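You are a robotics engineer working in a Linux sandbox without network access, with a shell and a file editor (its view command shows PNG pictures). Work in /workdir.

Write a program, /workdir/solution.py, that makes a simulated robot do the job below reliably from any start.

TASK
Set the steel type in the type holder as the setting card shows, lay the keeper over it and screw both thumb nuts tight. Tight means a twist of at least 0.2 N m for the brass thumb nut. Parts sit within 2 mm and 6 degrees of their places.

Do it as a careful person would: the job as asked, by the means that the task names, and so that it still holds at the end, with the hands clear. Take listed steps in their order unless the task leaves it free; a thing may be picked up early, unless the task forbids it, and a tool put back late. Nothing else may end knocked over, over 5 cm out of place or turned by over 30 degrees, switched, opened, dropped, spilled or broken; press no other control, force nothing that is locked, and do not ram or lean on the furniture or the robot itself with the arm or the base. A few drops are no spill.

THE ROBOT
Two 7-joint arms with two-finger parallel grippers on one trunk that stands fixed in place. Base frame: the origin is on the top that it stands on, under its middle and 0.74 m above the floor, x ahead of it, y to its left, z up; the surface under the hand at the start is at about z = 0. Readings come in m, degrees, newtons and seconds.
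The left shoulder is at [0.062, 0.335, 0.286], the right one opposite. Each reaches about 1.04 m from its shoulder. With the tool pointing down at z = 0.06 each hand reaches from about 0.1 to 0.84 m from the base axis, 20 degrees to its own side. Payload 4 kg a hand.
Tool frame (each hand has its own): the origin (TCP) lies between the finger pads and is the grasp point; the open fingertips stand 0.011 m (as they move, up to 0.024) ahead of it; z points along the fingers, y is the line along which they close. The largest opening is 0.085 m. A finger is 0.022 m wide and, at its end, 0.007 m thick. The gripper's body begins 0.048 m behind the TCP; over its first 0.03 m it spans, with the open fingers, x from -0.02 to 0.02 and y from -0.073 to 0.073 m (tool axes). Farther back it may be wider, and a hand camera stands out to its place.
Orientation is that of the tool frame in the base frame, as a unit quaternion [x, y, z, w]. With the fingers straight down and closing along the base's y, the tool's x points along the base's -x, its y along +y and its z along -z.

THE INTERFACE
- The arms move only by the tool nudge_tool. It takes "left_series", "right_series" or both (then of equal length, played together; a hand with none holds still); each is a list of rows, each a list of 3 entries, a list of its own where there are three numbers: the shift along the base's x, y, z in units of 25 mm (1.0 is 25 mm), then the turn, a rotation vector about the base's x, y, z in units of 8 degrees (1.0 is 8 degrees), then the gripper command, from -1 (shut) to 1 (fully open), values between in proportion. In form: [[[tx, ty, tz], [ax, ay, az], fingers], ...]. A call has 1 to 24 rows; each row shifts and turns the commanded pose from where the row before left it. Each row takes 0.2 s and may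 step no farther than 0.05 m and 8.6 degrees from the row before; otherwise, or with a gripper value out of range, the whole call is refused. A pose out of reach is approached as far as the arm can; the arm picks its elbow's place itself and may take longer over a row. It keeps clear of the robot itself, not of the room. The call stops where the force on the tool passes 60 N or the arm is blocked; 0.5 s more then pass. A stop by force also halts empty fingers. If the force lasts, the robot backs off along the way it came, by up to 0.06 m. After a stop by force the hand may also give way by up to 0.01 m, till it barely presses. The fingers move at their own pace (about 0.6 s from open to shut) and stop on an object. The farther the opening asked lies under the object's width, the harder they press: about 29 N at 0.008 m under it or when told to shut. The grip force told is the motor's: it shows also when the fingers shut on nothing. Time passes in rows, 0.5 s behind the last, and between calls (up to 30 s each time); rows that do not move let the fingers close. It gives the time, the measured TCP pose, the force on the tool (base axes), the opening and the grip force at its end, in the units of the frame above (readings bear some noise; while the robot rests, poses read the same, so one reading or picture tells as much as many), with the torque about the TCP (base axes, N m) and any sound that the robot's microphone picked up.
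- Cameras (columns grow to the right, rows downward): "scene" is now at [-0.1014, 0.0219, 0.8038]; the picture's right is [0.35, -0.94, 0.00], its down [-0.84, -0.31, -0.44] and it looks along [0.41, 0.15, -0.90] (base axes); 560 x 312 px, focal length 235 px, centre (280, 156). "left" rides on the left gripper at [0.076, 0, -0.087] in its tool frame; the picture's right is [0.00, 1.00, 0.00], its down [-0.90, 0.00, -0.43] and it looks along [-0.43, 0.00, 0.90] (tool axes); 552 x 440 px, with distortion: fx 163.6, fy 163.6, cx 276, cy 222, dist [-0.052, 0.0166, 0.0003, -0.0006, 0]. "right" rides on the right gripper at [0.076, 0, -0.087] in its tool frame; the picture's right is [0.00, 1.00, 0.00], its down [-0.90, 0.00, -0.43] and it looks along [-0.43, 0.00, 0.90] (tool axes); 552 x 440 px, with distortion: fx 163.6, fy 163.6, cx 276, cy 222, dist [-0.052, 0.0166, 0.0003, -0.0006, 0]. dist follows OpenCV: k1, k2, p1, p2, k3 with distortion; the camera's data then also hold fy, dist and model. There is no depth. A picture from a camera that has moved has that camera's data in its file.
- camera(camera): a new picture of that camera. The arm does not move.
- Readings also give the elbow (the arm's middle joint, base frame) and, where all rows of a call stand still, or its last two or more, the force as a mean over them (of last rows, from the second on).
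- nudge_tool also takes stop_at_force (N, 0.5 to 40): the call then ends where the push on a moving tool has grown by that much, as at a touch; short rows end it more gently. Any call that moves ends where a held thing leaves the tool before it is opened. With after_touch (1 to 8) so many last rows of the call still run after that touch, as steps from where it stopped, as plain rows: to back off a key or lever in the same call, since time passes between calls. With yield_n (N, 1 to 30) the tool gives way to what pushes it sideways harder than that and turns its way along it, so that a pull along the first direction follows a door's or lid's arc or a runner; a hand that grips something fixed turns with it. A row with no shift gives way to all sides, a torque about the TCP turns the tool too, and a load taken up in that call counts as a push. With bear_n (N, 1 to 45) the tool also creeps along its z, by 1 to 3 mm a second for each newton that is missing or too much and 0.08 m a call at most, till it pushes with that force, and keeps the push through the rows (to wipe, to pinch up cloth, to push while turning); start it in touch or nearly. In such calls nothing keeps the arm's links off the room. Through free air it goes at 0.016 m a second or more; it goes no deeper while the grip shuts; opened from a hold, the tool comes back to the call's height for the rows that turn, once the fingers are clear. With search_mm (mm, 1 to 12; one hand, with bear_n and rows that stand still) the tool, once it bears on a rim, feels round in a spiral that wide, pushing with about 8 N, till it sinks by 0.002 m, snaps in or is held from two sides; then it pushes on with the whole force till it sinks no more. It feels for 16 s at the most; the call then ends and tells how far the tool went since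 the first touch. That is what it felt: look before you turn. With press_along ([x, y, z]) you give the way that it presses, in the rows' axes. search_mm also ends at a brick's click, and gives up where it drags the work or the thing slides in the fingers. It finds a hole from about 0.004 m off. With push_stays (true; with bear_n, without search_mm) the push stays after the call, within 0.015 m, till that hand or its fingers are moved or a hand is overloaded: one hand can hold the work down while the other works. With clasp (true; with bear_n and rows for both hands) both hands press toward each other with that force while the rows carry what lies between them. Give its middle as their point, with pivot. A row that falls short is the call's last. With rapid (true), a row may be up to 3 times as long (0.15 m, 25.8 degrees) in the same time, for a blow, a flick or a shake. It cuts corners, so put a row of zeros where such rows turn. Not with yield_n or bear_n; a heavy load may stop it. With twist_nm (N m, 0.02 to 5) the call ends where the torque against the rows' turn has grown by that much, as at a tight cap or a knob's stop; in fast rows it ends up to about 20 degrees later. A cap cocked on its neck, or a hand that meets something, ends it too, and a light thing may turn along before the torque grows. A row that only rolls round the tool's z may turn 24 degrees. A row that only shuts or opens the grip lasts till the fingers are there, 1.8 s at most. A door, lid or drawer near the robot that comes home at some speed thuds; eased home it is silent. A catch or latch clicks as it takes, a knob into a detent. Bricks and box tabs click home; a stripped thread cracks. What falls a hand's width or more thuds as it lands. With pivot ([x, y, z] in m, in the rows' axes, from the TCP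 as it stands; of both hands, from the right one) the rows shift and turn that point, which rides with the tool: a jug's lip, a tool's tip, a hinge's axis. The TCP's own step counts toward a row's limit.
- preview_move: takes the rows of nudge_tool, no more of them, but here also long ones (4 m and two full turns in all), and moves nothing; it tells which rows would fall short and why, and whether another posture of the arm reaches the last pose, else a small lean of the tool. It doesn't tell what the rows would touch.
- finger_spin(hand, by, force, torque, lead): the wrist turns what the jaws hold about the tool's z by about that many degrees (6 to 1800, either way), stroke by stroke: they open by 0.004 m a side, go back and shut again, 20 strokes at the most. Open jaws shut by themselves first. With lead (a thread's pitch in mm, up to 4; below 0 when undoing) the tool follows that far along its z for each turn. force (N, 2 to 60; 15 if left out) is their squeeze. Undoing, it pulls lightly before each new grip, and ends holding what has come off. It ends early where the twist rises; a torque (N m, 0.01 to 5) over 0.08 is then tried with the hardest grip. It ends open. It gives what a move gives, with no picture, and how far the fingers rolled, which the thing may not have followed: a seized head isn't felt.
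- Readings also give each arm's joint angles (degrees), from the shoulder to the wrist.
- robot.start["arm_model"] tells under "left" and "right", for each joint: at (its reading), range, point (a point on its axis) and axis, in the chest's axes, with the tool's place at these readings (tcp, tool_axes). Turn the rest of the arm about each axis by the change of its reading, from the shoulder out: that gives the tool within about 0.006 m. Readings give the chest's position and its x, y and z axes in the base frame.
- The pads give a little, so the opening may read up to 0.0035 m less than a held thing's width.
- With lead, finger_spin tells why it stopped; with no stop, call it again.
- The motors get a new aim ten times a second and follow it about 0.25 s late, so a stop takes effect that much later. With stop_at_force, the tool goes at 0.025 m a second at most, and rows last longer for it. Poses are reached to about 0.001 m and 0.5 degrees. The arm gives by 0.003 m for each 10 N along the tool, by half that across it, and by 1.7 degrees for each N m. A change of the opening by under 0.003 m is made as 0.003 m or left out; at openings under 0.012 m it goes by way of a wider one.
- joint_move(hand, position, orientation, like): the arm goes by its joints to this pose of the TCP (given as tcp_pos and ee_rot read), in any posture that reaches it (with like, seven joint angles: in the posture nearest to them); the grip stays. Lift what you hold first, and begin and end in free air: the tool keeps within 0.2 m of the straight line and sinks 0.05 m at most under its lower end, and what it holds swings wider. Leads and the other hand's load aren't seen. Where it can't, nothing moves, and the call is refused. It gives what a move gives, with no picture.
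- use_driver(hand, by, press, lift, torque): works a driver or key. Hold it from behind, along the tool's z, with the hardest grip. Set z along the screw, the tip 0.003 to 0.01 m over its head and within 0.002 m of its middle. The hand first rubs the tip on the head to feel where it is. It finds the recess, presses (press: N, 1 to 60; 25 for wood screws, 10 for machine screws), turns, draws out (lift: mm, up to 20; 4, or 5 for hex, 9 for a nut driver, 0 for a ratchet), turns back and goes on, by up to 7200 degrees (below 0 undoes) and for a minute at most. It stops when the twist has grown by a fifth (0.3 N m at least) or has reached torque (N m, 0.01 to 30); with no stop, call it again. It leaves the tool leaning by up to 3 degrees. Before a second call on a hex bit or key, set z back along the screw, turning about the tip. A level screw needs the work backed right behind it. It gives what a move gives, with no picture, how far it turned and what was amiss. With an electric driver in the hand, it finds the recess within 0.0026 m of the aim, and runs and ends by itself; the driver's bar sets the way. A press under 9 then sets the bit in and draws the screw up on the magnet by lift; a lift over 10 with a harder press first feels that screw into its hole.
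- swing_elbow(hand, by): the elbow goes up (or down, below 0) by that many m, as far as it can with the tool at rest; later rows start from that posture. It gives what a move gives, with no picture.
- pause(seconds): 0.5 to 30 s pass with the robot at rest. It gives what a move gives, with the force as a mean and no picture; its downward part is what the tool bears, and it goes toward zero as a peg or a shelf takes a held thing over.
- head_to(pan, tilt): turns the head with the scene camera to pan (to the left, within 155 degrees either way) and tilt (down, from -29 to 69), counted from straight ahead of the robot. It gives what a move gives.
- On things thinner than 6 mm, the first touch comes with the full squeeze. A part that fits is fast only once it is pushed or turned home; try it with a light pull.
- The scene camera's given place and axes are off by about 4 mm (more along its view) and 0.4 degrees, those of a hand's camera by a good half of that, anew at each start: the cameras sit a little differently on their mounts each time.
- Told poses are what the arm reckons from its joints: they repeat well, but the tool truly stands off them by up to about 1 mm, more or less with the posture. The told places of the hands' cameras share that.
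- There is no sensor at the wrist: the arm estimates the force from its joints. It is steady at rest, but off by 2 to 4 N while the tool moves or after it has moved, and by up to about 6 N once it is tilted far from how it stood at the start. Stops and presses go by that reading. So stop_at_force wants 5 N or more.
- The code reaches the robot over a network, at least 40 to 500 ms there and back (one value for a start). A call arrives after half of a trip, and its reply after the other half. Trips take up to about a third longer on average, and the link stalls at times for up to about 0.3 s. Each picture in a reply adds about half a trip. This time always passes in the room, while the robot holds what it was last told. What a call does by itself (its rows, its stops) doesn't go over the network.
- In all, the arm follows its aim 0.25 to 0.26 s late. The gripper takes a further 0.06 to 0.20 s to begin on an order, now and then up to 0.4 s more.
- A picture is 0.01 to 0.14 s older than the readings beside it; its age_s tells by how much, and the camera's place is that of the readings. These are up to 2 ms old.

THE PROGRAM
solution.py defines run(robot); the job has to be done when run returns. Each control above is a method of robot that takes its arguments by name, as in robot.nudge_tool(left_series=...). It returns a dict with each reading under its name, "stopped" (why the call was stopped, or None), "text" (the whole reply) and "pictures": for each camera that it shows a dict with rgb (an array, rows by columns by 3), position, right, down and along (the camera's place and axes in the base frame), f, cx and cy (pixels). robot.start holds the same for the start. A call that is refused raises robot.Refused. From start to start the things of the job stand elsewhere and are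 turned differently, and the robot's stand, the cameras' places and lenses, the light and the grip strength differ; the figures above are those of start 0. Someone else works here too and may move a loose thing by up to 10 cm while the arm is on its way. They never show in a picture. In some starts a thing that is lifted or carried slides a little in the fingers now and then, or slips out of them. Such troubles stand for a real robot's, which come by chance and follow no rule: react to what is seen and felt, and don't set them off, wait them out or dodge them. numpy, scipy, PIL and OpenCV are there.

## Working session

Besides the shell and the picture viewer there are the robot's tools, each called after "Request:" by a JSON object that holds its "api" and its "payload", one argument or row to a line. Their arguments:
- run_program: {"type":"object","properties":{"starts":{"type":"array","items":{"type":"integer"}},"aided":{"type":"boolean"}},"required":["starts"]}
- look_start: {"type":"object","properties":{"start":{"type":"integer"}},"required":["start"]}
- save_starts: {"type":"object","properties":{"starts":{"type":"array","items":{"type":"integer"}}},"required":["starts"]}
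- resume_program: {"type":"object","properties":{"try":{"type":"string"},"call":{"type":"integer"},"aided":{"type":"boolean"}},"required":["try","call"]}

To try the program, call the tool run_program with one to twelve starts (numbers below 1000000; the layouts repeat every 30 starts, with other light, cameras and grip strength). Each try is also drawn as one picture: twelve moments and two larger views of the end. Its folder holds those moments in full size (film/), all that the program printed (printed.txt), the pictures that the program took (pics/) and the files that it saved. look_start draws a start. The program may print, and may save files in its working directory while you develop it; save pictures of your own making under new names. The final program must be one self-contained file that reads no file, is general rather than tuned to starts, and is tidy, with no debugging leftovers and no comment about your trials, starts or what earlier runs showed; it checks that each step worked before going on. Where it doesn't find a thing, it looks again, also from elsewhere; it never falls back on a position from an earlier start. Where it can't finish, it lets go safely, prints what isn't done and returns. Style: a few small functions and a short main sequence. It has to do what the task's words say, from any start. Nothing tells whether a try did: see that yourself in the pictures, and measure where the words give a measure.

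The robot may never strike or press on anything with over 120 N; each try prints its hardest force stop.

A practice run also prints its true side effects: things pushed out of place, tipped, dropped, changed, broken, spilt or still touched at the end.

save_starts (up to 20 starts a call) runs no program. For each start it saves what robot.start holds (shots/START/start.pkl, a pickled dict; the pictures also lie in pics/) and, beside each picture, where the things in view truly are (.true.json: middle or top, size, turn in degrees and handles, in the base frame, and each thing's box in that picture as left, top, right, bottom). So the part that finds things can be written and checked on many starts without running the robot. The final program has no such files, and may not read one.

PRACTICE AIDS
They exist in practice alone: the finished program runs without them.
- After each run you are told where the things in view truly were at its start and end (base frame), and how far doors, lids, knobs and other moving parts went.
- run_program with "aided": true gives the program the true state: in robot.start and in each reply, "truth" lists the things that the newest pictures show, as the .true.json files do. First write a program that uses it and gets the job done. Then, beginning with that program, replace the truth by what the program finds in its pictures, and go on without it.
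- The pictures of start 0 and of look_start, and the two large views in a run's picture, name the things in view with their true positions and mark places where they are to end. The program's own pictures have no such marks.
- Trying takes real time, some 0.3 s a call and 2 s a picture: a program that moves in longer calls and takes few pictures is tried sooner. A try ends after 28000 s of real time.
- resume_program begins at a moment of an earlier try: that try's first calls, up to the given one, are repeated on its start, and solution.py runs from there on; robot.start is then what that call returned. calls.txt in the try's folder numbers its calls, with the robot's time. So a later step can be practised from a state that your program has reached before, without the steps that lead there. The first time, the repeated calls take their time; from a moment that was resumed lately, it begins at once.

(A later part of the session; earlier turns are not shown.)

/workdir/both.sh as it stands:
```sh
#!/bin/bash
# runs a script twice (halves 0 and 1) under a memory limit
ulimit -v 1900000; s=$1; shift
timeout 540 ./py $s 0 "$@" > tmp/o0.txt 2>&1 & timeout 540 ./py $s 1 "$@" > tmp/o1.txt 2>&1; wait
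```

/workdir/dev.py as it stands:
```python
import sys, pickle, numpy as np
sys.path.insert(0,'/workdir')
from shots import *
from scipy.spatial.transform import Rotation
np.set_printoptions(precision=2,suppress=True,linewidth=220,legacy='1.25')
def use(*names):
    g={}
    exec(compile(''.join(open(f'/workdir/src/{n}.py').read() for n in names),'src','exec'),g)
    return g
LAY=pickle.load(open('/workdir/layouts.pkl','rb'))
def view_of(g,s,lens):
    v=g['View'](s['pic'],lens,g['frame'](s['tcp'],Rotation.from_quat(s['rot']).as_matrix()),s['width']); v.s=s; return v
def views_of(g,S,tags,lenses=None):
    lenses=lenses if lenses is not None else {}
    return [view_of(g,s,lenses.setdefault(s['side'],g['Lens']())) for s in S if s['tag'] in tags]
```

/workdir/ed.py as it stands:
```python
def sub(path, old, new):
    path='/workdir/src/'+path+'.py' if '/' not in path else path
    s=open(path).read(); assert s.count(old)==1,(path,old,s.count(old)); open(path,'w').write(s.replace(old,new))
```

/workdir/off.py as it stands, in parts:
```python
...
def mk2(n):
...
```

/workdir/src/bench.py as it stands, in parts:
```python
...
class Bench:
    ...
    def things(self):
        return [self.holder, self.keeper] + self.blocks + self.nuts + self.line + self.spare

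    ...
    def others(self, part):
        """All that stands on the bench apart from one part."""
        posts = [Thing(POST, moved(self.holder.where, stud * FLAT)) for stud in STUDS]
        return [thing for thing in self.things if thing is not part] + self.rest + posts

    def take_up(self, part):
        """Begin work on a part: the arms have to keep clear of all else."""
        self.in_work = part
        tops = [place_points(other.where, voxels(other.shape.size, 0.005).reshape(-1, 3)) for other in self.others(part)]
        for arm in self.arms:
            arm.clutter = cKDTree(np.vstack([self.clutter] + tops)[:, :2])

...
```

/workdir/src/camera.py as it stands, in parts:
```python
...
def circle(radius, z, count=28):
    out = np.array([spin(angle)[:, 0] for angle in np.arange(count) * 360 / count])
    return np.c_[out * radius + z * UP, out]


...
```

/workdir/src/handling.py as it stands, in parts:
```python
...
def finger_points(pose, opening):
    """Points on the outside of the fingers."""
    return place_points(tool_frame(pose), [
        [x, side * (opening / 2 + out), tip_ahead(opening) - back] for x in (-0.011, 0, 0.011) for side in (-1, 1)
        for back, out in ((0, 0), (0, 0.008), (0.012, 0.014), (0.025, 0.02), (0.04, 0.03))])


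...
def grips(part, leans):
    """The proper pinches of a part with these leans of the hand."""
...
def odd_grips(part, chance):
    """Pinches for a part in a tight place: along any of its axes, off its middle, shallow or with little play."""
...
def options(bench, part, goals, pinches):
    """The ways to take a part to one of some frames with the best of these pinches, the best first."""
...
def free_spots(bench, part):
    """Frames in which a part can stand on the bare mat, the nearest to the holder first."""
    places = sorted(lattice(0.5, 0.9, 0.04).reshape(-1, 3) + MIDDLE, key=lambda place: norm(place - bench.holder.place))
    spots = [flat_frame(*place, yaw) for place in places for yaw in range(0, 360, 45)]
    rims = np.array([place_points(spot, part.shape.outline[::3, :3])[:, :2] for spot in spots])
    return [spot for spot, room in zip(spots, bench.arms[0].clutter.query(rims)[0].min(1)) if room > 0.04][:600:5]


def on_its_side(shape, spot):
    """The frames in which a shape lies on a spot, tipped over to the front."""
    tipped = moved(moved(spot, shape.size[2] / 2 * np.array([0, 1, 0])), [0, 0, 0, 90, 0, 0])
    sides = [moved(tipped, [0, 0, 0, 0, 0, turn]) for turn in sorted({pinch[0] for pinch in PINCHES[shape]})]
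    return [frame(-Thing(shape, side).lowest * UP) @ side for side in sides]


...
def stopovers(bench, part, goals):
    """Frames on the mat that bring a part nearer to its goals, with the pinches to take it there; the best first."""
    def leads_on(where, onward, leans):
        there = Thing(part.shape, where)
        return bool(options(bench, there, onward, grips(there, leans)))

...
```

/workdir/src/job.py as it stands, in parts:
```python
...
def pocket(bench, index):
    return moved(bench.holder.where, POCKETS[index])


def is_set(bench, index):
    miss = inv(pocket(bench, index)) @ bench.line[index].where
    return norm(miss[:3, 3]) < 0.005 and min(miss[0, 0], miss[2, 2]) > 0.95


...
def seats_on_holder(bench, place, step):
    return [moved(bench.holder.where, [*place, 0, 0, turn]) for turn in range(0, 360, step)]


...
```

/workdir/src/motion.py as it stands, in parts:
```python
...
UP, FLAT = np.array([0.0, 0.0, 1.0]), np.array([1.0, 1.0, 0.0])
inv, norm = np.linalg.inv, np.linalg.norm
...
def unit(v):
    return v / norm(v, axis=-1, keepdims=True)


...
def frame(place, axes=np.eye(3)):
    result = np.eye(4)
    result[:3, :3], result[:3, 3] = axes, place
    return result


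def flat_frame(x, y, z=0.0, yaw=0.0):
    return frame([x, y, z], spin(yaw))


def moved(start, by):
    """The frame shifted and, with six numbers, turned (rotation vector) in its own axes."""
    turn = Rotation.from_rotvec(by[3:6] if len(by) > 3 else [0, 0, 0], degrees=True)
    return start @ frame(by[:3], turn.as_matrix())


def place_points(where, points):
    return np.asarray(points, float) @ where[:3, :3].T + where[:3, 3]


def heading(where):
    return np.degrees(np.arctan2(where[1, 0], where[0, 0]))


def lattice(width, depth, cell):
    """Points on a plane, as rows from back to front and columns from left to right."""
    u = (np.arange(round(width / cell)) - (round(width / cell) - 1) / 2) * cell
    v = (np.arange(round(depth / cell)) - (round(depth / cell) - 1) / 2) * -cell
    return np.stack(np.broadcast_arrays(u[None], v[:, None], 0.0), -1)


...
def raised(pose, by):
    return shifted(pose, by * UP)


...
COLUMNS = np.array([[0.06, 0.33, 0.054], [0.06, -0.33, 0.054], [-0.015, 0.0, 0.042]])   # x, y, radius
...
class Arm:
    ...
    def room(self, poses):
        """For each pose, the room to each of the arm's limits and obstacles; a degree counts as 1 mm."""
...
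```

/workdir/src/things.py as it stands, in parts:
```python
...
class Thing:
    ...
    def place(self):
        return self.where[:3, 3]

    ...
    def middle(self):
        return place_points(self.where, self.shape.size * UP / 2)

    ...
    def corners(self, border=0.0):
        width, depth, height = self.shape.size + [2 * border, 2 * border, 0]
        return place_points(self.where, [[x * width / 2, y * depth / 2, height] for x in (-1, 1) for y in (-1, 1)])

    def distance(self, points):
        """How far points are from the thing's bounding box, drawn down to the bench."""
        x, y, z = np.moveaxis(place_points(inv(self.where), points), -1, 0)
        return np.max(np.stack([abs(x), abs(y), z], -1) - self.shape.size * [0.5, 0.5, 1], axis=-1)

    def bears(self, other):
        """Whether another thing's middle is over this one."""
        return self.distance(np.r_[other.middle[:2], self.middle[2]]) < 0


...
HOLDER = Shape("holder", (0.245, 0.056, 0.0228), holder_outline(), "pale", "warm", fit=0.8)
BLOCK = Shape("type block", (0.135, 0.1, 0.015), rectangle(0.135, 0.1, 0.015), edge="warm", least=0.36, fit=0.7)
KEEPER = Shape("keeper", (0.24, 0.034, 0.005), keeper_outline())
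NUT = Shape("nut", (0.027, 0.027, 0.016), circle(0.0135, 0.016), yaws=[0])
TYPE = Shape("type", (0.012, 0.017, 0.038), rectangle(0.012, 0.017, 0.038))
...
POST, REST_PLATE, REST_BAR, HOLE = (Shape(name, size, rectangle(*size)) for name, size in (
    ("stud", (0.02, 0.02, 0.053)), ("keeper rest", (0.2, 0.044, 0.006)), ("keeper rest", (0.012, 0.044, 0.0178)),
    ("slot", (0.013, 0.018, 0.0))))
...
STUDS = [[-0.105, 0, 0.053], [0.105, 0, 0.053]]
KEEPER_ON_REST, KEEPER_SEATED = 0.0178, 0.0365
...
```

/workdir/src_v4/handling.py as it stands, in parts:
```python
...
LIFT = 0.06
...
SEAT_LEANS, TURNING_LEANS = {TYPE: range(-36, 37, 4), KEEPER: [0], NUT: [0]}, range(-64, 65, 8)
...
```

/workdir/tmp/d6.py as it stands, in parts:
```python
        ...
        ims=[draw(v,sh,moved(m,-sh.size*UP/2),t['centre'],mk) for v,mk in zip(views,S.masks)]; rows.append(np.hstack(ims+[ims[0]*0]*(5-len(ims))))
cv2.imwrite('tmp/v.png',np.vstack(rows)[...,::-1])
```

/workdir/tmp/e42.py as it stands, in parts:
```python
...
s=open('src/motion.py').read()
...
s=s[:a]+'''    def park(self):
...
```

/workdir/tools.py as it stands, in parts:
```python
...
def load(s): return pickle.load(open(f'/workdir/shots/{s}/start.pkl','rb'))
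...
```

```bash
cd /workdir; ./py - <<'EOF'
from ed import sub
sub('handling','if other.distance(part.middle) < reach]','if other is not part and other.distance(part.middle) < reach]')
EOF
cat > tmp/c1.py <<'EOF'
from off import *
half=int(sys.argv[1]); kind=sys.argv[2]; N=int(sys.argv[3]); rng=np.random.default_rng(half+10*len(sys.argv))
def scene(n,nset):
    b,line=mk2(n)
    for i in rng.permutation(10)[:nset]: line[i].where=pocket(b,i)
    if kind=='nut': b.keeper.where=moved(b.holder.where,KEEPER_SEATED*UP)
    return b
def surface(sh): return np.array([p*[1,1,h] for p in sh.outline[:,:3] for h in np.linspace(0,1,8)])
def place_random(b,part):
    sh=part.shape; others=b.others(part); P=surface(sh)
    while True:
        base=[b.holder,b.holder,b.blocks[0],b.blocks[1],b.rest[0]][rng.integers(5)]
        xy=place_points(base.where,rng.uniform(-1,1,3)*(base.shape.size/2+.04)*FLAT); yaw=rng.uniform(0,360)
        if rng.random()<.4: yaw=heading(base.where)+90*rng.integers(4)
        spot=flat_frame(*xy[:2],0,yaw)
        if sh is TYPE: w=on_its_side(sh,spot)[rng.integers(4)]
        elif sh is NUT: w=[spot,moved(spot,[0,0,.016,180,0,0]),moved(spot,[0,0,.016,180,0,0])][rng.integers(3)]
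        else: w=spot
        T=Thing(sh,w); top=[o for o in others if o.shape in (HOLDER,BLOCK,REST_PLATE) and o.bears(T)]
        if top: w=frame(top[0].corners()[0,2]*UP)@w
        gap=lambda w:min(o.distance(place_points(w,P)).min() for o in others if o not in top)
        if gap(w)<0: continue
        if not top and rng.random()<.5:
            d=unit((base.middle-T.middle)*FLAT)
            for _ in range(60):
                if gap(frame(d*.001)@w)<0: break
                w=frame(d*.001)@w
        if (norm(Thing(sh,w).middle[:2]-COLUMNS[:,:2],axis=1)-COLUMNS[:,2]).min()<.02: continue
        part.where=w; return bool(top),gap(w)
for k in range(N):
    n=int(rng.integers(30)); b=scene(n,int(rng.integers(0,10)) if kind=='type' else 10)
    if kind=='type':
        i=[i for i in range(10) if not is_set(b,i)][0]; part=b.line[i]; goals=[pocket(b,i)]
    elif kind=='nut': part=b.nuts[0]; goals=seats_on_holder(b,STUDS[rng.integers(2)],20)
    else: part=b.keeper; goals=seats_on_holder(b,KEEPER_SEATED*UP,180)
    top,gap=place_random(b,part); t0=time.time(); out=[]; first=part.where.copy(); mid=part.middle
    for hop in range(5):
        b.take_up(part)
        if part.upright and options(b,part,goals,grips(part,SEAT_LEANS[part.shape])): out.append('DONE'); break
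        for j,(spots,pinches) in enumerate(stopovers(b,part,goals)):
            w=options(b,part,spots,pinches) if spots else []
            if w: break
        else: out.append('STUCK'); pickle.dump((n,[t.where for t in b.things],b.things.index(part)),open(f'tmp/stuck_{kind}_{half}_{k}.pkl','wb')); break
        out.append(f"{j}:{w[0].arm.side[0]}{w[0].cost:.0f}/w{w[0].width*1e3:.0f}+{(w[0].opening-w[0].width)*1e3:.0f}/{w[0].pick[4]:.0f}>{w[0].place[4]:.0f}"); part.where=w[0].goal
    print(half,k,'lay',n,'at',np.round(mid*1e3).astype(int),'up',round(first[2,2]),f'gap {gap*1e3:.0f}',*out,f'{time.time()-t0:.0f}s',flush=True)
EOF
./both.sh tmp/c1.py type 25; cat tmp/o0.txt tmp/o1.txt
```

```text
0 0 lay 16 at [145 -28   9] up 0 gap 1 STUCK 1s
0 1 lay 23 at [208  80   6] up 0 gap 0 3:r33/w38+13/1>1 0:l56/w17+15/-40>50 DONE 2s
0 2 lay 23 at [230 136  31] up 0 gap 6 0:l95/w12+9/-40>50 DONE 1s
0 3 lay 24 at [217 109  29] up 0 gap 41 2:r25/w17+15/0>-0 0:r74/w17+15/-40>50 DONE 1s
0 4 lay 2 at [280   2   9] up 0 gap 1 3:r32/w12+14/1>1 0:l94/w12+9/-24>66 DONE 2s
0 5 lay 29 at [172 -14   9] up 0 gap 1 3:l32/w38+13/1>1 0:r85/w12+9/-40>50 DONE 2s
0 6 lay 3 at [ 151 -460    6] up 0 gap 0 STUCK 1s
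0 7 lay 11 at [215  86   9] up 0 gap 2 0:r120/w12+9/-32>58 DONE 0s
0 8 lay 26 at [208 276   9] up 0 gap 13 3:r43/w38+13/-0>-0 0:r92/w12+9/40>-50 DONE 2s
0 9 lay 29 at [461 187   9] up 0 gap 19 2:l32/w12+9/8>8 0:r85/w12+9/-40>50 DONE 2s
0 10 lay 22 at [224 -76  29] up 0 gap 1 3:r89/w17+10/2>2 0:r56/w17+15/-40>50 DONE 2s
0 11 lay 11 at [217 464  21] up 0 gap 6 0:l91/w17+15/-32>58 DONE 1s
0 12 lay 5 at [196 113   9] up 0 gap 5 3:r51/w12+14/-2>-2 0:l89/w12+9/-48>42 DONE 2s
0 13 lay 26 at [122 -40   6] up 0 gap 1 3:l40/w38+13/-1>-1 0:r55/w17+15/48>-42 DONE 2s
0 14 lay 19 at [197  88   9] up 0 gap 0 0:l120/w12+9/-24>66 DONE 1s
0 15 lay 22 at [189  42  24] up 0 gap 9 0:r92/w12+9/-48>42 DONE 1s
0 16 lay 14 at [218  -4   9] up 0 gap 4 3:l8/w38+13/2>2 0:r93/w12+9/48>-42 DONE 2s
0 17 lay 7 at [232 264   6] up 0 gap 0 STUCK 1s
0 18 lay 11 at [233 538  21] up 0 gap 9 STUCK 1s
0 19 lay 29 at [137 465   6] up 0 gap 1 3:l86/w17+12/-19>-19 0:r70/w17+15/40>-50 DONE 2s
0 20 lay 23 at [220 243  29] up 0 gap 7 3:r25/w38+13/-0>-0 0:l65/w17+15/-32>58 DONE 2s
0 21 lay 6 at [ 156 -169   21] up 0 gap 25 0:r97/w17+15/-40>50 DONE 1s
0 22 lay 12 at [ 265 -179    9] up 0 gap 0 3:l36/w38+14/-4>-4 0:l88/w12+9/-32>58 DONE 2s
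0 23 lay 27 at [254 194  29] up 0 gap 12 2:l41/w17+15/-8>-8 0:l58/w17+15/48>-42 DONE 1s
0 24 lay 7 at [181 184   6] up 0 gap 17 STUCK 1s
1 0 lay 19 at [310 271   6] up 0 gap 19 0:l77/w17+15/-32>58 DONE 1s
1 1 lay 20 at [347 112   6] up 0 gap 15 3:l13/w38+13/1>1 0:r66/w17+15/-40>50 DONE 2s
1 2 lay 25 at [337 212   6] up 0 gap 0 3:r53/w38+13/5>5 0:l74/w17+15/-24>66 DONE 2s
1 3 lay 22 at [196  32  24] up 0 gap 7 3:l20/w38+13/-1>-1 0:r75/w12+9/-40>50 DONE 2s
1 4 lay 12 at [196  48   6] up 0 gap 0 3:r42/w17+11/-4>-4 0:r75/w17+15/48>-42 DONE 2s
1 5 lay 15 at [160 143   9] up 0 gap 1 STUCK 1s
1 6 lay 17 at [233  39  31] up 0 gap 0 STUCK 1s
1 7 lay 7 at [400  82   9] up 0 gap 0 STUCK 1s
1 8 lay 24 at [251 480   6] up 0 gap 0 3:l44/w38+13/-7>-7 0:r71/w17+15/-40>50 DONE 2s
1 9 lay 6 at [  18 -112    6] up 0 gap 20 0:l79/w17+15/-32>58 DONE 1s
1 10 lay 8 at [275 260   6] up 0 gap 0 3:r20/w38+12/-4>-4 0:l77/w17+15/-32>58 DONE 2s
1 11 lay 22 at [254 -17   6] up 0 gap 3 0:l105/w17+15/-24>66 DONE 1s
1 12 lay 14 at [221 154  31] up 0 gap 9 3:r12/w38+14/1>1 0:r92/w12+9/-24>66 DONE 2s
1 13 lay 16 at [197 149   9] up 0 gap 0 STUCK 2s
1 14 lay 27 at [222  -3   9] up 0 gap 0 3:r21/w38+13/-7>-7 0:l76/w12+9/48>-42 DONE 2s
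1 15 lay 10 at [281 -96  21] up 0 gap 28 0:l79/w17+15/-48>42 DONE 1s
1 16 lay 0 at [102 -78   9] up 0 gap 26 1:l109/w12+9/-24>66 DONE 1s
1 17 lay 12 at [290 232   9] up 0 gap 1 3:r78/w38+12/-25>-25 0:r89/w12+9/-40>50 DONE 2s
1 18 lay 6 at [252 331   9] up 0 gap 3 2:l92/w12+9/-40>-40 0:l92/w12+9/-40>50 DONE 1s
1 19 lay 18 at [270 432   6] up 0 gap 1 0:l69/w17+15/-40>50 DONE 1s
1 20 lay 25 at [347 107   6] up 0 gap 5 0:l76/w17+15/-32>58 DONE 1s
1 21 lay 6 at [298 179   6] up 0 gap 5 3:r14/w38+13/1>1 0:l76/w17+15/-32>58 DONE 2s
1 22 lay 20 at [327  18   9] up 0 gap 31 0:r82/w12+9/-40>50 DONE 1s
1 23 lay 27 at [292 276   9] up 0 gap 3 0:l113/w12+9/-24>66 DONE 1s
1 24 lay 7 at [224  18  29] up 0 gap 3 STUCK 1s
```

```bash
cd /workdir; cat > tmp/c2.py <<'EOF'
from off import *
import glob,cv2
ims=[]
for f in sorted(glob.glob(f'tmp/stuck_{sys.argv[1]}_*.pkl'))[:12]:
    n,W,i=pickle.load(open(f,'rb')); b,_=mk2(n)
    for t,w in zip(b.things,W): t.where=w
    part=b.things[i]; b.take_up(part); others=b.others(part)
    k=1500 if part.shape is not KEEPER else 700
    im=np.full((260,260,3),255,np.uint8); c=part.middle
    px=lambda P:np.round(np.c_[130-(P[:,1]-c[1])*k,130-(P[:,0]-c[0])*k]).astype(np.int32)
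    for o in others+[part]:
        P=np.r_[o.corners(),o.corners()-o.where[:3,2]*o.shape.size[2]]
        cv2.polylines(im,[cv2.convexHull(px(P))],True,(0,0,255) if o is part else (0,0,0),1)
    for x,y,r in COLUMNS: cv2.circle(im,tuple(px(np.array([[x,y]]))[0].tolist()),int(r*k),(200,0,0),1)
    cv2.putText(im,f[10:-4],(2,12),0,.4,(0,0,0)); ims.append(im)
    G=odd_grips(part,b.chance); clear=[]
    for way in G:
        fingers=np.vstack([finger_points(way.pick,o) for o in (way.opening,way.width)])
        if min(o.distance(fingers).min() for o in others)>0: clear.append(way.pick)
    out=[]
    if clear:
        for arm in b.arms:
            R=np.minimum(arm.room(np.array(clear)),arm.room(raised(np.array(clear),LIFT))); j=R.min(1).argmax(); out.append((arm.side,round(R[j].min()*1e3,1),int(R[j].argmin()),int((R.min(1)>0).sum())))
    print(f[10:-4],len(G),len(clear),out)
ims+=[ims[0]*0+255]*(-len(ims)%4)
cv2.imwrite('tmp/v.png',np.vstack([np.hstack(ims[i:i+4]) for i in range(0,len(ims),4)]))
EOF
timeout 300 ./py tmp/c2.py type
```

```text
type_0_0 1357 541 [('left', 20.5, 6, 283), ('right', 17.9, 6, 229)]
type_0_17 975 355 [('left', 13.1, 6, 21), ('right', 22.9, 6, 299)]
type_0_18 1944 373 [('left', 21.0, 6, 300), ('right', -166.8, 1, 0)]
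type_0_24 975 482 [('left', 16.1, 2, 44), ('right', 34.8, 2, 383)]
type_0_6 1005 303 [('left', 2.7, 1, 1), ('right', 12.7, 6, 22)]
type_1_13 1357 372 [('left', 14.0, 2, 62), ('right', 30.7, 2, 329)]
type_1_24 1952 599 [('left', 31.6, 6, 508), ('right', 29.0, 2, 502)]
type_1_5 1345 193 [('left', 16.0, 6, 17), ('right', 24.4, 6, 159)]
type_1_6 2126 730 [('left', 31.4, 2, 260), ('right', 33.9, 2, 719)]
type_1_7 1357 98 [('left', -6.1, 8, 0), ('right', -5.5, 8, 0)]
```

View /workdir/tmp/v.png

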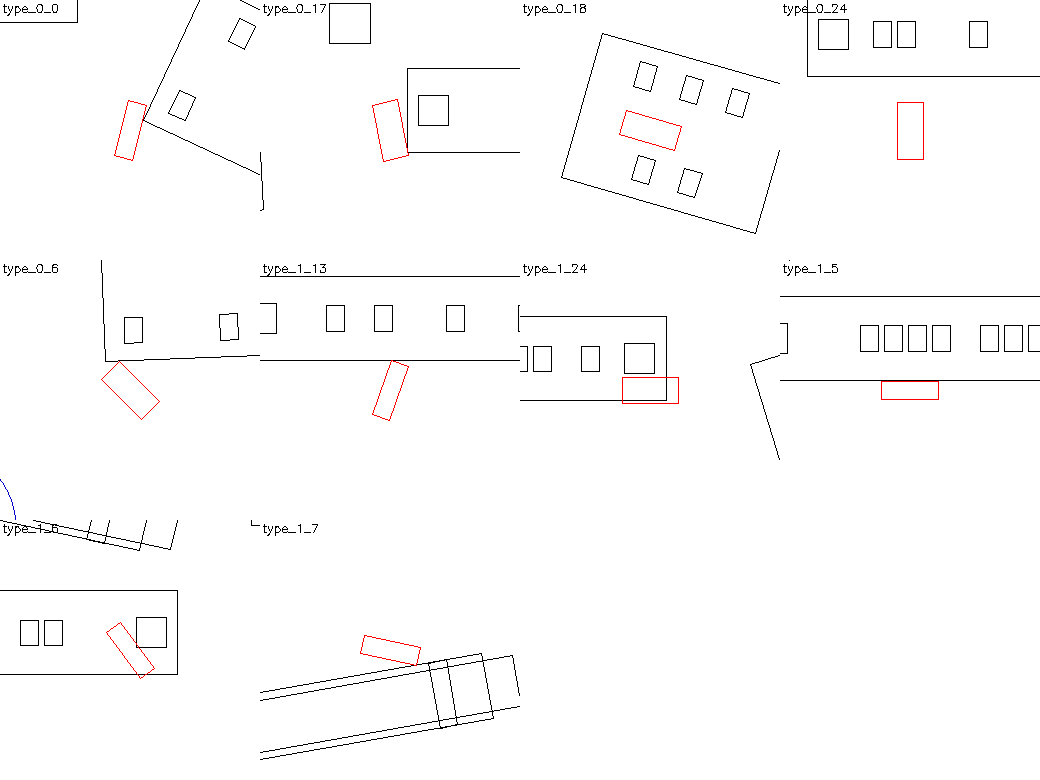

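```bash
cd /workdir; cat > tmp/c3.py <<'EOF'
from off import *
import glob
for f in sorted(glob.glob(f'tmp/stuck_{sys.argv[1]}_*.pkl'))[:12]:
    n,W,i=pickle.load(open(f,'rb')); b,_=mk2(n)
    for t,w in zip(b.things,W): t.where=w
    part=b.things[i]; b.take_up(part)
    goals=[pocket(b,b.line.index(part))] if part.shape is TYPE else seats_on_holder(b,STUDS[0],20) if part.shape is NUT else seats_on_holder(b,KEEPER_SEATED*UP,180)
    sp=free_spots(b,part); t0=time.process_time()
    print(f[10:-4],len(sp),[(len(s),len(p),len(options(b,part,s,p)) if s else 0) for s,p in stopovers(b,part,goals)], np.percentile([norm(s[:3,3]-b.holder.place) for s in sp],[0,50,100]),round(time.process_time()-t0,1))
EOF
timeout 300 ./py tmp/c3.py type
```

```text
type_0_0 120 [(40, 34, 0), (120, 34, 0), (0, 34, 0), (0, 1357, 0)] [0.17 0.29 0.36] 1.3
type_0_17 120 [(17, 34, 0), (120, 34, 0), (0, 34, 0), (0, 975, 0)] [0.16 0.31 0.39] 1.3
type_0_18 120 [(28, 34, 0), (120, 34, 0), (0, 34, 0), (0, 1944, 0)] [0.15 0.29 0.41] 1.3
type_0_24 120 [(33, 34, 0), (120, 34, 0), (0, 34, 0), (0, 975, 0)] [0.16 0.31 0.39] 1.6
type_0_6 120 [(32, 34, 0), (120, 34, 0), (0, 34, 0), (0, 1005, 0)] [0.16 0.31 0.39] 1.4
type_1_13 120 [(31, 34, 0), (120, 34, 0), (0, 34, 0), (0, 1357, 0)] [0.17 0.29 0.36] 1.6
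type_1_24 120 [(17, 34, 0), (120, 34, 0), (0, 34, 0), (0, 1952, 0)] [0.16 0.31 0.39] 1.3
type_1_5 120 [(41, 34, 0), (120, 34, 0), (0, 34, 0), (0, 1345, 0)] [0.16 0.29 0.37] 1.4
type_1_6 120 [(51, 34, 0), (120, 34, 0), (0, 34, 0), (0, 2126, 0)] [0.18 0.31 0.4 ] 1.4
type_1_7 120 [(17, 34, 0), (120, 34, 0), (0, 34, 0), (0, 1357, 0)] [0.16 0.31 0.39] 1.3
```

```bash
cd /workdir; ./py - <<'EOF'
from ed import sub
sub('handling','''    lying = [side for spot in spots[:60] if leads_on((sides := on_its_side(shape, spot))[0], [spot], [-40, 40, 48, 56])
             for side in sides]
''','''    lying = [on_its_side(shape, spot) for spot in spots]
    lying = [side for sides in lying if leads_on(sides[0], handy[:20] or spots, [-40, -32, 40, 48]) for side in sides]
''')
sub('handling','lattice(0.5, 0.9, 0.04)','lattice(0.48, 1.2, 0.04)')
EOF
timeout 300 ./py tmp/c3.py type
```

```text
type_0_0 120 [(41, 34, 0), (120, 34, 0), (64, 34, 0), (64, 1357, 800)] [0.17 0.29 0.36] 4.1
type_0_17 120 [(18, 34, 0), (120, 34, 0), (48, 34, 0), (48, 975, 661)] [0.16 0.31 0.38] 3.6
type_0_18 120 [(15, 34, 0), (120, 34, 0), (24, 34, 0), (24, 1944, 276)] [0.15 0.29 0.36] 3.6
type_0_24 120 [(34, 34, 0), (120, 34, 0), (20, 34, 38), (20, 975, 251)] [0.16 0.31 0.38] 4.0
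type_0_6 120 [(26, 34, 0), (120, 34, 0), (72, 34, 0), (72, 1005, 73)] [0.16 0.31 0.37] 4.2
type_1_13 120 [(30, 34, 0), (120, 34, 0), (64, 34, 75), (64, 1357, 848)] [0.17 0.29 0.36] 4.4
type_1_24 120 [(18, 34, 0), (120, 34, 0), (48, 34, 0), (48, 1952, 1350)] [0.16 0.31 0.38] 4.0
type_1_5 120 [(40, 34, 0), (120, 34, 0), (84, 34, 0), (84, 1345, 1239)] [0.16 0.29 0.36] 4.6
type_1_6 120 [(55, 34, 0), (120, 34, 0), (84, 34, 0), (84, 2126, 1814)] [0.18 0.31 0.38] 4.6
type_1_7 120 [(18, 34, 0), (120, 34, 0), (48, 34, 0), (48, 1357, 0)] [0.16 0.31 0.38] 3.5
```

```bash
cd /workdir; rm tmp/stuck_*; ./both.sh tmp/c1.py type 50; cat tmp/o0.txt tmp/o1.txt | grep -c DONE;  grep -h -v DONE tmp/o0.txt tmp/o1.txt; ./both.sh tmp/c1.py nut 14; cat tmp/o0.txt tmp/o1.txt
```

```text
96
0 18 lay 11 at [233 538  21] up 0 gap 9 3:l33/w38+13/0>0 2:l0/w17+15/0>-0 2:l0/w17+15/0>-0 2:l0/w17+15/0>-0 2:l0/w17+15/0>-0 15s
0 23 lay 27 at [254 194  29] up 0 gap 12 2:r25/w17+15/0>-0 2:r0/w17+15/0>-0 2:r0/w17+15/0>-0 2:r0/w17+15/0>-0 2:r0/w17+15/0>-0 13s
1 7 lay 7 at [400  82   9] up 0 gap 0 STUCK 4s
1 27 lay 13 at [282 -63   6] up 0 gap 0 3:l30/w38+13/1>1 2:r0/w17+15/0>-0 2:r0/w17+15/0>-0 2:r0/w17+15/0>-0 2:r0/w17+15/0>-0 18s
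Still running in the background as job /tmp/bash_jobs.1000/fce1eaa18c8f (pid 8419).
```

```bash
cd /workdir; ./both.sh tmp/c1.py keeper 12; cat tmp/o0.txt tmp/o1.txt
```

```text
0 0 lay 16 at [183  85   2] up 1 gap 10 1:l93/w34+6/-1>-1 DONE 5s
0 1 lay 23 at [131 -92  17] up 1 gap 10 DONE 0s
0 2 lay 2 at [222 499   2] up 1 gap 0 1:l112/w34+12/-16>-16 DONE 5s
0 3 lay 14 at [200 -22   2] up 1 gap 1 1:r66/w34+13/-2>-2 DONE 6s
0 4 lay 4 at [ 119 -135   17] up 1 gap 19 DONE 0s
0 5 lay 24 at [214 435  17] up 1 gap 1 1:l89/w34+13/-10>-10 DONE 5s
0 6 lay 7 at [213 288   2] up 1 gap 1 DONE 0s
0 7 lay 9 at [ 143 -154   17] up 1 gap 2 DONE 0s
0 8 lay 10 at [ 197 -147   17] up 1 gap 4 DONE 0s
0 9 lay 0 at [275 503  17] up 1 gap 5 0:l93/w34+12/0>-0 DONE 2s
0 10 lay 9 at [208 194  25] up 1 gap 1 1:r57/w34+14/11>11 DONE 6s
0 11 lay 24 at [357  31   2] up 1 gap 5 0:l16/w34+16/-16>-16 DONE 2s
1 0 lay 19 at [ 195 -100   17] up 1 gap 0 DONE 0s
1 1 lay 12 at [348 122   2] up 1 gap 1 1:l106/w34+12/6>6 DONE 6s
1 2 lay 16 at [ 146 -107   17] up 1 gap 10 0:l101/w34+12/-16>-16 DONE 2s
1 3 lay 26 at [167  26  25] up 1 gap 6 DONE 0s
1 4 lay 9 at [ 270 -249    2] up 1 gap 1 DONE 0s
1 5 lay 7 at [159 372   2] up 1 gap 1 1:r120/w34+12/-2>-2 DONE 5s
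1 6 lay 6 at [174 397  17] up 1 gap 7 0:r110/w34+12/8>8 DONE 2s
1 7 lay 22 at [203  66  18] up 1 gap 1 DONE 0s
1 8 lay 23 at [ 63 -52   2] up 1 gap 1 1:r116/w34+13/-9>-9 DONE 5s
1 9 lay 19 at [ 142 -157   17] up 1 gap 19 0:r120/w34+12/-24>-24 DONE 2s
1 10 lay 2 at [211 480  17] up 1 gap 5 0:l99/w34+12/-8>-8 DONE 2s
1 11 lay 3 at [ 293 -593    2] up 1 gap 0 0:r0/w34+16/0>-0 DONE 3s
```

```bash
cd /workdir && wc -l src/*.py && cat build.sh && cat src/motion.py
```

```text
   203 src/bench.py
   166 src/camera.py
    64 src/collect.py
   110 src/devlog.py
    46 src/drops.py
    86 src/glyphs.py
   303 src/handling.py
   185 src/job.py
    11 src/look1.py
   394 src/motion.py
   216 src/rescue.py
     9 src/test1.py
   123 src/things.py
   110 src/truth1.py
   193 src/truth2.py
  2219 total
#!/bin/bash
cd /workdir/src; cat motion.py camera.py things.py glyphs.py bench.py handling.py $(ls rescue.py 2>/dev/null) job.py "$@" > ../solution.py; cd ..; python3 -c "exec(compile(open('solution.py').read(),'solution.py','exec'))" && wc -l solution.py
from collections import namedtuple
from contextlib import suppress

import cv2
import numpy as np
from scipy.ndimage import gaussian_filter, gaussian_filter1d, map_coordinates
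from scipy.optimize import least_squares, linear_sum_assignment
from scipy.spatial import cKDTree
from scipy.spatial.transform import Rotation


class Trouble(Exception):
    """A step did not work, but may if it is tried again."""


class DeadEnd(Exception):
    """The job cannot be finished."""


# ---------------------------------------------------------------- geometry
# Lengths are metres and angles degrees. A frame is a 4 x 4 matrix. A hand pose is
# (x, y, z, yaw, lean); a positive lean tips the fingers toward the hand camera's side.

UP, FLAT = np.array([0.0, 0.0, 1.0]), np.array([1.0, 1.0, 0.0])
inv, norm = np.linalg.inv, np.linalg.norm


def wrap(angle):
    return (angle + 180.0) % 360.0 - 180.0


def unit(v):
    return v / norm(v, axis=-1, keepdims=True)


def ramp(value, low, high):
    return np.clip((value - low) / (high - low), 0, 1)


def spin(yaw):
    return Rotation.from_euler("z", yaw, degrees=True).as_matrix()


def frame(place, axes=np.eye(3)):
    result = np.eye(4)
    result[:3, :3], result[:3, 3] = axes, place
    return result


def flat_frame(x, y, z=0.0, yaw=0.0):
    return frame([x, y, z], spin(yaw))


def moved(start, by):
    """The frame shifted and, with six numbers, turned (rotation vector) in its own axes."""
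    turn = Rotation.from_rotvec(by[3:6] if len(by) > 3 else [0, 0, 0], degrees=True)
    return start @ frame(by[:3], turn.as_matrix())


def place_points(where, points):
    return np.asarray(points, float) @ where[:3, :3].T + where[:3, 3]


def heading(where):
    return np.degrees(np.arctan2(where[1, 0], where[0, 0]))


def lattice(width, depth, cell):
    """Points on a plane, as rows from back to front and columns from left to right."""
    u = (np.arange(round(width / cell)) - (round(width / cell) - 1) / 2) * cell
    v = (np.arange(round(depth / cell)) - (round(depth / cell) - 1) / 2) * -cell
    return np.stack(np.broadcast_arrays(u[None], v[:, None], 0.0), -1)


def voxels(size, cell):
    """Points that fill a box round the origin, indexed by x, y and z."""
    counts = np.round(np.divide(size, cell))
    return np.stack(np.meshgrid(*[(np.arange(n) - (n - 1) / 2) * cell for n in counts], indexing="ij"), -1)


def tool_axes(pose):
    angles = np.asarray(pose, float)[..., 3:5] + [0.0, 180.0]
    return Rotation.from_euler("ZY", angles, degrees=True).as_matrix()


def tool_frame(pose):
    return frame(pose[:3], tool_axes(pose))


def hand_pose(tool):
    yaw, lean = np.arctan2(-tool[0, 1], tool[1, 1]), np.arctan2(tool[2, 0], -tool[2, 2])
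    return np.r_[tool[:3, 3], np.degrees([yaw, lean])]


def shifted(pose, by):
    return pose + np.r_[by, 0.0, 0.0]


def raised(pose, by):
    return shifted(pose, by * UP)


# ---------------------------------------------------------------- arms

WRIST = 0.3095                    # from the TCP back to the wrist joint
UPPER_ARM, FOREARM = 0.4208, 0.3143
REACH = (0.250, 0.722)            # usable distances from shoulder to wrist
FULL_OPENING = 0.085
TRAVEL_HEIGHT, CLUTTER_HEIGHT = 0.11, 0.041
BACK_OF_BENCH = 0.61
PARKED_JOINTS = [-75, 15, 0, 88, 0, 77, 0]
COLUMNS = np.array([[0.06, 0.33, 0.054], [0.06, -0.33, 0.054], [-0.015, 0.0, 0.042]])   # x, y, radius
BODY_BALLS = np.array(            # x, y, z and radius in the tool frame, the wrist last
    [[0, .038, -.05, .024], [0, -.038, -.05, .024], [.072, 0, -.1, .03]]
    + [[0, 0, -back, .045] for back in (.1, .15, .2, .25, WRIST)])
FINGER_BALL = np.array([[0, 0, 0, .022]])
KEEPER_BALLS = np.array([[x, 0, .016, .022] for x in (-.105, -.05, 0, .05, .105)])
CAMERA_PLACE = np.array([0.076, 0.0, -0.087])
CAMERA_AXES = np.array([[0, -0.9, -0.43], [1, 0, 0], [0, -0.43, 0.9]])


def tip_ahead(opening):
    """How far the fingertips stand ahead of the TCP."""
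    return 0.024 - 0.013 * ((opening + 0.012) / 0.097) ** 2


class Arm:
    def __init__(self, robot, side):
        self.robot, self.side = robot, side
        self.sign = 1 if side == "left" else -1
        self.shoulder = np.array([0.06, 0.33 * self.sign, 0.2857])
        self.reply = robot.start
        self.aim = self.tool
        self.opening = FULL_OPENING
        self.part = self.held = None      # the thing in the fingers, and its frame in the tool frame
        self.boards, self.clutter = cKDTree(np.zeros((0, 3))), cKDTree(np.zeros((0, 2)))
        self.lens = Lens()

    def read(self, name):
        return np.array(self.reply[f"{self.side}_{name}"], float)

    @property
    def tool(self):
        """The measured tool frame."""
        return frame(self.read("tcp_pos"), Rotation.from_quat(self.read("ee_rot")).as_matrix())

    @property
    def width(self):
        return float(self.read("width"))

    @property
    def roll(self):
        """The wrist's last joint, counted the way of the yaw."""
        return -self.sign * self.read("joint angles")[6]

    @property
    def off_aim(self):
        miss = inv(self.aim) @ self.tool
        return norm(miss[:3, 3]) > 0.006 or Rotation.from_matrix(miss[:3, :3]).magnitude() > np.radians(6)

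    @property
    def pose(self):
        """The commanded hand pose."""
        return hand_pose(self.aim)

    @property
    def load_height(self):
        """The height of the held part's underside."""
        return Thing(self.part.shape, self.tool @ self.held).lowest

    @property
    def bent_back(self):
        """Whether the wrist has flipped over, which narrows its range."""
        return self.read("joint angles")[5] < 0

    # -- reach

    def to_polar(self, pose):
        """Bearing and distance of the wrist, height, the camera's turn from outward, lean."""
        out = pose[:2] - WRIST * tool_axes(pose)[:2, 2] - self.shoulder[:2]
        bearing = np.degrees(np.arctan2(out[1], out[0]))
        return np.array([bearing, np.hypot(*out), pose[2], wrap(pose[3] + 180 - bearing), pose[4]])

    def from_polar(self, polar):
        bearing, radius, z, turn, lean = np.moveaxis(np.asarray(polar, float), -1, 0)
        pose = np.stack([radius * np.cos(np.radians(bearing)), radius * np.sin(np.radians(bearing)),
                         z, turn + bearing - 180, lean], -1)
        pose[..., :2] += self.shoulder[:2] + WRIST * tool_axes(pose)[..., :2, 2]
        return pose

    def posture(self, poses):
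        """Slope of the upper arm, bend and roll of the wrist and the bend's downward part, with the elbow up."""
        axes = tool_axes(poses)
        span = poses[:, :3] - WRIST * axes[:, :, 2] - self.shoulder
        length = norm(span, axis=1, keepdims=True)
        along = (UPPER_ARM ** 2 - FOREARM ** 2 + length ** 2) / (2 * length)
        rise = unit(UP - unit(span) * unit(span)[:, 2:])
        elbow = unit(span) * along + rise * np.sqrt(np.maximum(UPPER_ARM ** 2 - along ** 2, 0))
        fore = np.einsum("ni,nij->nj", unit(span - elbow), axes)
        under_forearm = np.cross(unit(np.cross(UP, span)), unit(span - elbow))
        return np.degrees([np.arctan2(elbow[:, 2], np.sum(elbow[:, :2] * unit(span[:, :2]), axis=1)),
                           np.arccos(np.clip(fore[:, 2], -1, 1)), np.arctan2(fore[:, 1], fore[:, 0]),
                           np.arcsin(np.clip(np.sum(axes[:, :, 2] * under_forearm, axis=1), -1, 1))])

    def room(self, poses):
        """For each pose, the room to each of the arm's limits and obstacles; a degree counts as 1 mm."""
        poses = np.atleast_2d(poses)
        shape = np.r_[KEEPER_BALLS if self.part and self.part.shape is KEEPER else FINGER_BALL, BODY_BALLS]
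        balls, radius = poses[:, None, :3] + np.einsum("nij,bj->nbi", tool_axes(poses), shape[:, :3]), shape[:, 3]
        span = balls[:, -1] - self.shoulder
        slope, bend, roll, dip = self.posture(poses)
        forearm = self.shoulder[:2] + np.linspace(0.3, 1, 8)[:, None, None] * span[:, :2]
        columns = norm(balls[:, :, None, :2] - COLUMNS[:, :2], axis=-1) - COLUMNS[:, 2]
        boards = self.boards.query(balls, distance_upper_bound=0.15)[0]
        body, girth = balls[:, -len(BODY_BALLS):], BODY_BALLS[:, 3]
        clutter = np.hypot(self.clutter.query(body[..., :2], distance_upper_bound=0.08)[0],
                           np.maximum(body[..., 2] - CLUTTER_HEIGHT, 0))
        return np.c_[norm(span, axis=1) - REACH[0], REACH[1] - norm(span, axis=1),
                     np.c_[81 - slope, dip - 6, 112 - bend, 158 - abs(roll)] / 1000,
                     np.min(np.minimum(clutter, body[..., 2] - 0.008) - girth, axis=1),
                     np.min(columns.min(2) - radius, axis=1), np.min(boards - radius, axis=1) - 0.012,
                     norm(forearm - COLUMNS[2, :2], axis=-1).min(0) - 0.085,
                     BACK_OF_BENCH - np.max(balls[..., 0] + radius, axis=1)]

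    def margin(self, poses):
        """The least room over the last but one axis of an array of poses."""
        poses = np.asarray(poses, float)
        return self.room(poses.reshape(-1, 5)).reshape(poses.shape[:-2] + (-1,)).min(-1)

    def route(self, start, goal, detour=0):
        """Poses from start to goal that swing round the shoulder and keep clear, or None.

        Ever wider ways are tried, from the given one on.
        """
        a, b = self.to_polar(start), self.to_polar(goal)
        if abs(a[3]) > 120 and np.array_equal(start, self.pose):
            a[3] += 360 * np.round((self.roll - a[3]) / 360)
        floor = np.minimum(0.0, self.room([start, goal]).min(0) - 0.002)
        floor[5] = -1.0 if abs(a[3]) > 150 else floor[5]
        chance = np.random.default_rng(0)
        for attempt in range(detour, 400):
            stops = [a, b]
            if attempt:
                shift = chance.normal(size=5) * [12, 0.05, 0.08, 25, 8] * min(2.0, attempt / 40)
                shift[2] = abs(shift[2])
                stops[1:1] = a + (b - a) * np.sort(chance.random((2, 5 if attempt % 2 else 1)), axis=0) + shift
            poses = self.from_polar(np.vstack([
                np.linspace(p, q, 2 + int(np.max(abs(q - p) / [4, .03, .03, 7, 5])))[1:]
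                for p, q in zip(stops, stops[1:])]))
            if np.all(self.room(poses) >= floor):
                return poses
        return None

    def viewpoints(self, points, toward=UP, nearest=0.15, like=None, offsets=np.zeros((1, 3)), share=1.0):
        """Poses that show a share of these points from a direction: the handiest or the most alike first.

        The camera stands on that line of sight through the points' middle, or at one of the offsets from it.
        """
        yaw, lean, distance, offset = (grid.ravel() for grid in np.meshgrid(
            np.arange(-180, 180, 15), np.arange(-45, 46, 7.5), nearest + np.arange(0, 0.25, 0.02), range(len(offsets))))
        poses = np.c_[np.zeros((len(yaw), 3)), yaw + (0 if like is None else like[3]), lean]
        axes = tool_axes(poses)
        eyes = np.mean(points, axis=0) + distance[:, None] * toward + offsets[offset]
        poses[:, :3] = eyes - axes @ CAMERA_PLACE
        camera = self.robot.start["pictures"][self.side]
        pixels = to_pixels(camera, *np.moveaxis((points - eyes[:, None]) @ axes @ CAMERA_AXES, -1, 0))
        central = norm(pixels - [camera["cx"], camera["cy"]], axis=-1) < 205
        shown = np.mean(in_picture(camera, pixels, 0.0) & central, axis=1)
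        cost = 600 * distance + 200 * norm(offsets[offset], axis=1) + 90 * (1 - shown) + (
            0.4 * abs(lean) + 0.15 * abs(self.posture(poses)[2]) if like is None
            else 2.5 * abs(yaw) + 1.5 * abs(lean - like[4]))
        lowest = TRAVEL_HEIGHT if self.part else 0.085
        order = np.argsort(cost)
        poses = poses[order[((shown >= share) & (poses[:, 2] > lowest))[order]]]
        return poses[self.room(poses).min(1) > 0.004] if len(poses) else poses

    # -- moves

    def rows(self, poses, step, turn=8.0):
        rows, last = [], self.aim
        grip = float(np.clip(2 * self.opening / FULL_OPENING - 1, -1, 1))
        for tool in map(tool_frame, np.atleast_2d(poses)):
            shift = tool[:3, 3] - last[:3, 3]
            twist = Rotation.from_matrix(tool[:3, :3] @ last[:3, :3].T).as_rotvec(degrees=True)
            n = 1 + int(max(norm(shift) / step, norm(twist) / turn) - 1e-6)
            rows += [[(shift / n / 0.025).tolist(), (twist / n / 8).tolist(), grip]] * n
            last = tool
        return rows

    def in_reach(self, poses):
        """Ask the robot whether it can follow these poses from where it is."""
        poses = poses[np.unique(np.linspace(0, len(poses) - 1, 24).round().astype(int))]
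        try:
            reply = self.robot.preview_move(**{f"{self.side}_series": self.rows(poses, 10.0, 360.0)})
        except self.robot.Refused:
            return True
        return "fall short" not in reply["text"]

    def play(self, rows, **options):
        """Run rows; returns False if the robot stopped early."""
        for first in range(0, len(rows), 24):
            batch = rows[first:first + 24]
            self.reply = self.robot.nudge_tool(**{f"{self.side}_series": batch}, **options)
            for shift, twist, _ in batch:
                turn = Rotation.from_rotvec(np.multiply(twist, 8), degrees=True).as_matrix()
                self.aim = frame(self.aim[:3, 3] + np.multiply(shift, 0.025), turn @ self.aim[:3, :3])
            stopped = self.reply["stopped"]
            if self.off_aim and not stopped:      # the arm may just be late
                self.reply = self.robot.pause(seconds=1.5)
            if stopped or self.off_aim:
                if options:
                    self.aim[2, 3] = self.tool[2, 3]
                else:
                    self.aim = self.tool
                if stopped and "left the tool" in stopped:
                    raise Trouble("a part slipped out of the fingers")
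                return False
        return True

    def go(self, poses, step=0.045):
        """Follow poses; where the arm falls short in free air, it goes on from the nearest of them."""
        poses = np.atleast_2d(poses)
        for _ in range(3):
            if self.play(self.rows(poses, step)):
                return
            if self.reply["stopped"] or norm(self.read("ft_force")) > 12:
                break
            poses = poses[np.argmin(norm(wrap(poses - self.pose) * [1, 1, 1, 0.005, 0.005], axis=1)):]
        raise Trouble(f"the {self.side} arm does not get through")

    def try_travel(self, goal):
        """Go to a pose if the robot finds a whole way there open; returns whether it did."""
        self.rise_to(min(TRAVEL_HEIGHT, goal[2]))
        for detour in (0, 40, 80):
            way = self.route(self.pose, goal, detour)
            if way is not None and self.in_reach(way):
                self.go(way)
                return True
        return False

    def travel(self, goal):
        if not self.try_travel(goal):
            way = self.route(self.pose, goal)
            if way is None:
                raise Trouble(f"no clear way for the {self.side} hand")
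            self.go(way)

    def rise_to(self, z, step=0.02):
        if self.pose[2] < z - 0.001:
            self.go(raised(self.pose, z - self.pose[2]), step)

    def steer(self, point, goal, heights):
        """Lower a point that rides with the tool over a goal, correcting by the measured pose."""
        for step, height in enumerate(heights + heights[-1:] * 3):
            miss = goal - place_points(self.tool, point)
            if step >= len(heights) and norm(miss[:2]) < 0.0005:
                break
            self.go(shifted(self.pose, miss * ([0.5, 0.5, 1] if step else [0.8, 0.8, 1]) + height * UP), 0.008)

    def feel_down(self, z, force=7.0):
        """Gently lower the held part till its underside is at a height, or it meets something."""
        for _ in range(3):
            before = self.load_height
            arrived = self.play(self.rows(raised(self.pose, z - before), 0.002), stop_at_force=force)
            if arrived or self.load_height < z + 0.001 or before - self.load_height < 0.001:
                break

    def feel_round(self):
        """Bear down lightly and feel in a spiral till the held part sinks."""
        self.play([[[0, 0, 0], [0, 0, 0], -1]] * 2, bear_n=8, search_mm=4, press_along=[0, 0, -1])
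        self.aim = self.tool

    def set_opening(self, opening):
        self.opening = opening
        self.play(self.rows(self.pose, 1.0))
        return self.width

    def park(self):
        """Go to the side of the bench and put the wrist and the elbow in order there."""
        home = self.from_polar([75.0 * self.sign, 0.42, 0.31, 0.0, 0.0])
        if self.bent_back:
            self.travel(self.from_polar([75.0 * self.sign, 0.42, 0.42, 0.0, 50.0]))
            with suppress(self.robot.Refused):
                self.reply = self.robot.joint_move(hand=self.side, position=home[:3].tolist(), like=PARKED_JOINTS,
                                                   orientation=Rotation.from_matrix(tool_axes(home)).as_quat().tolist())
                self.aim = tool_frame(home)
        self.travel(home)
        if abs(self.read("joint angles")[2]) > 25:
            self.reply = self.robot.swing_elbow(hand=self.side, by=0.3)

    def look(self):
        self.reply = self.robot.pause(seconds=0.5)
        picture = self.robot.camera(camera=self.side)["pictures"][self.side]
        return View(picture, self.lens, self.tool, self.width)
```

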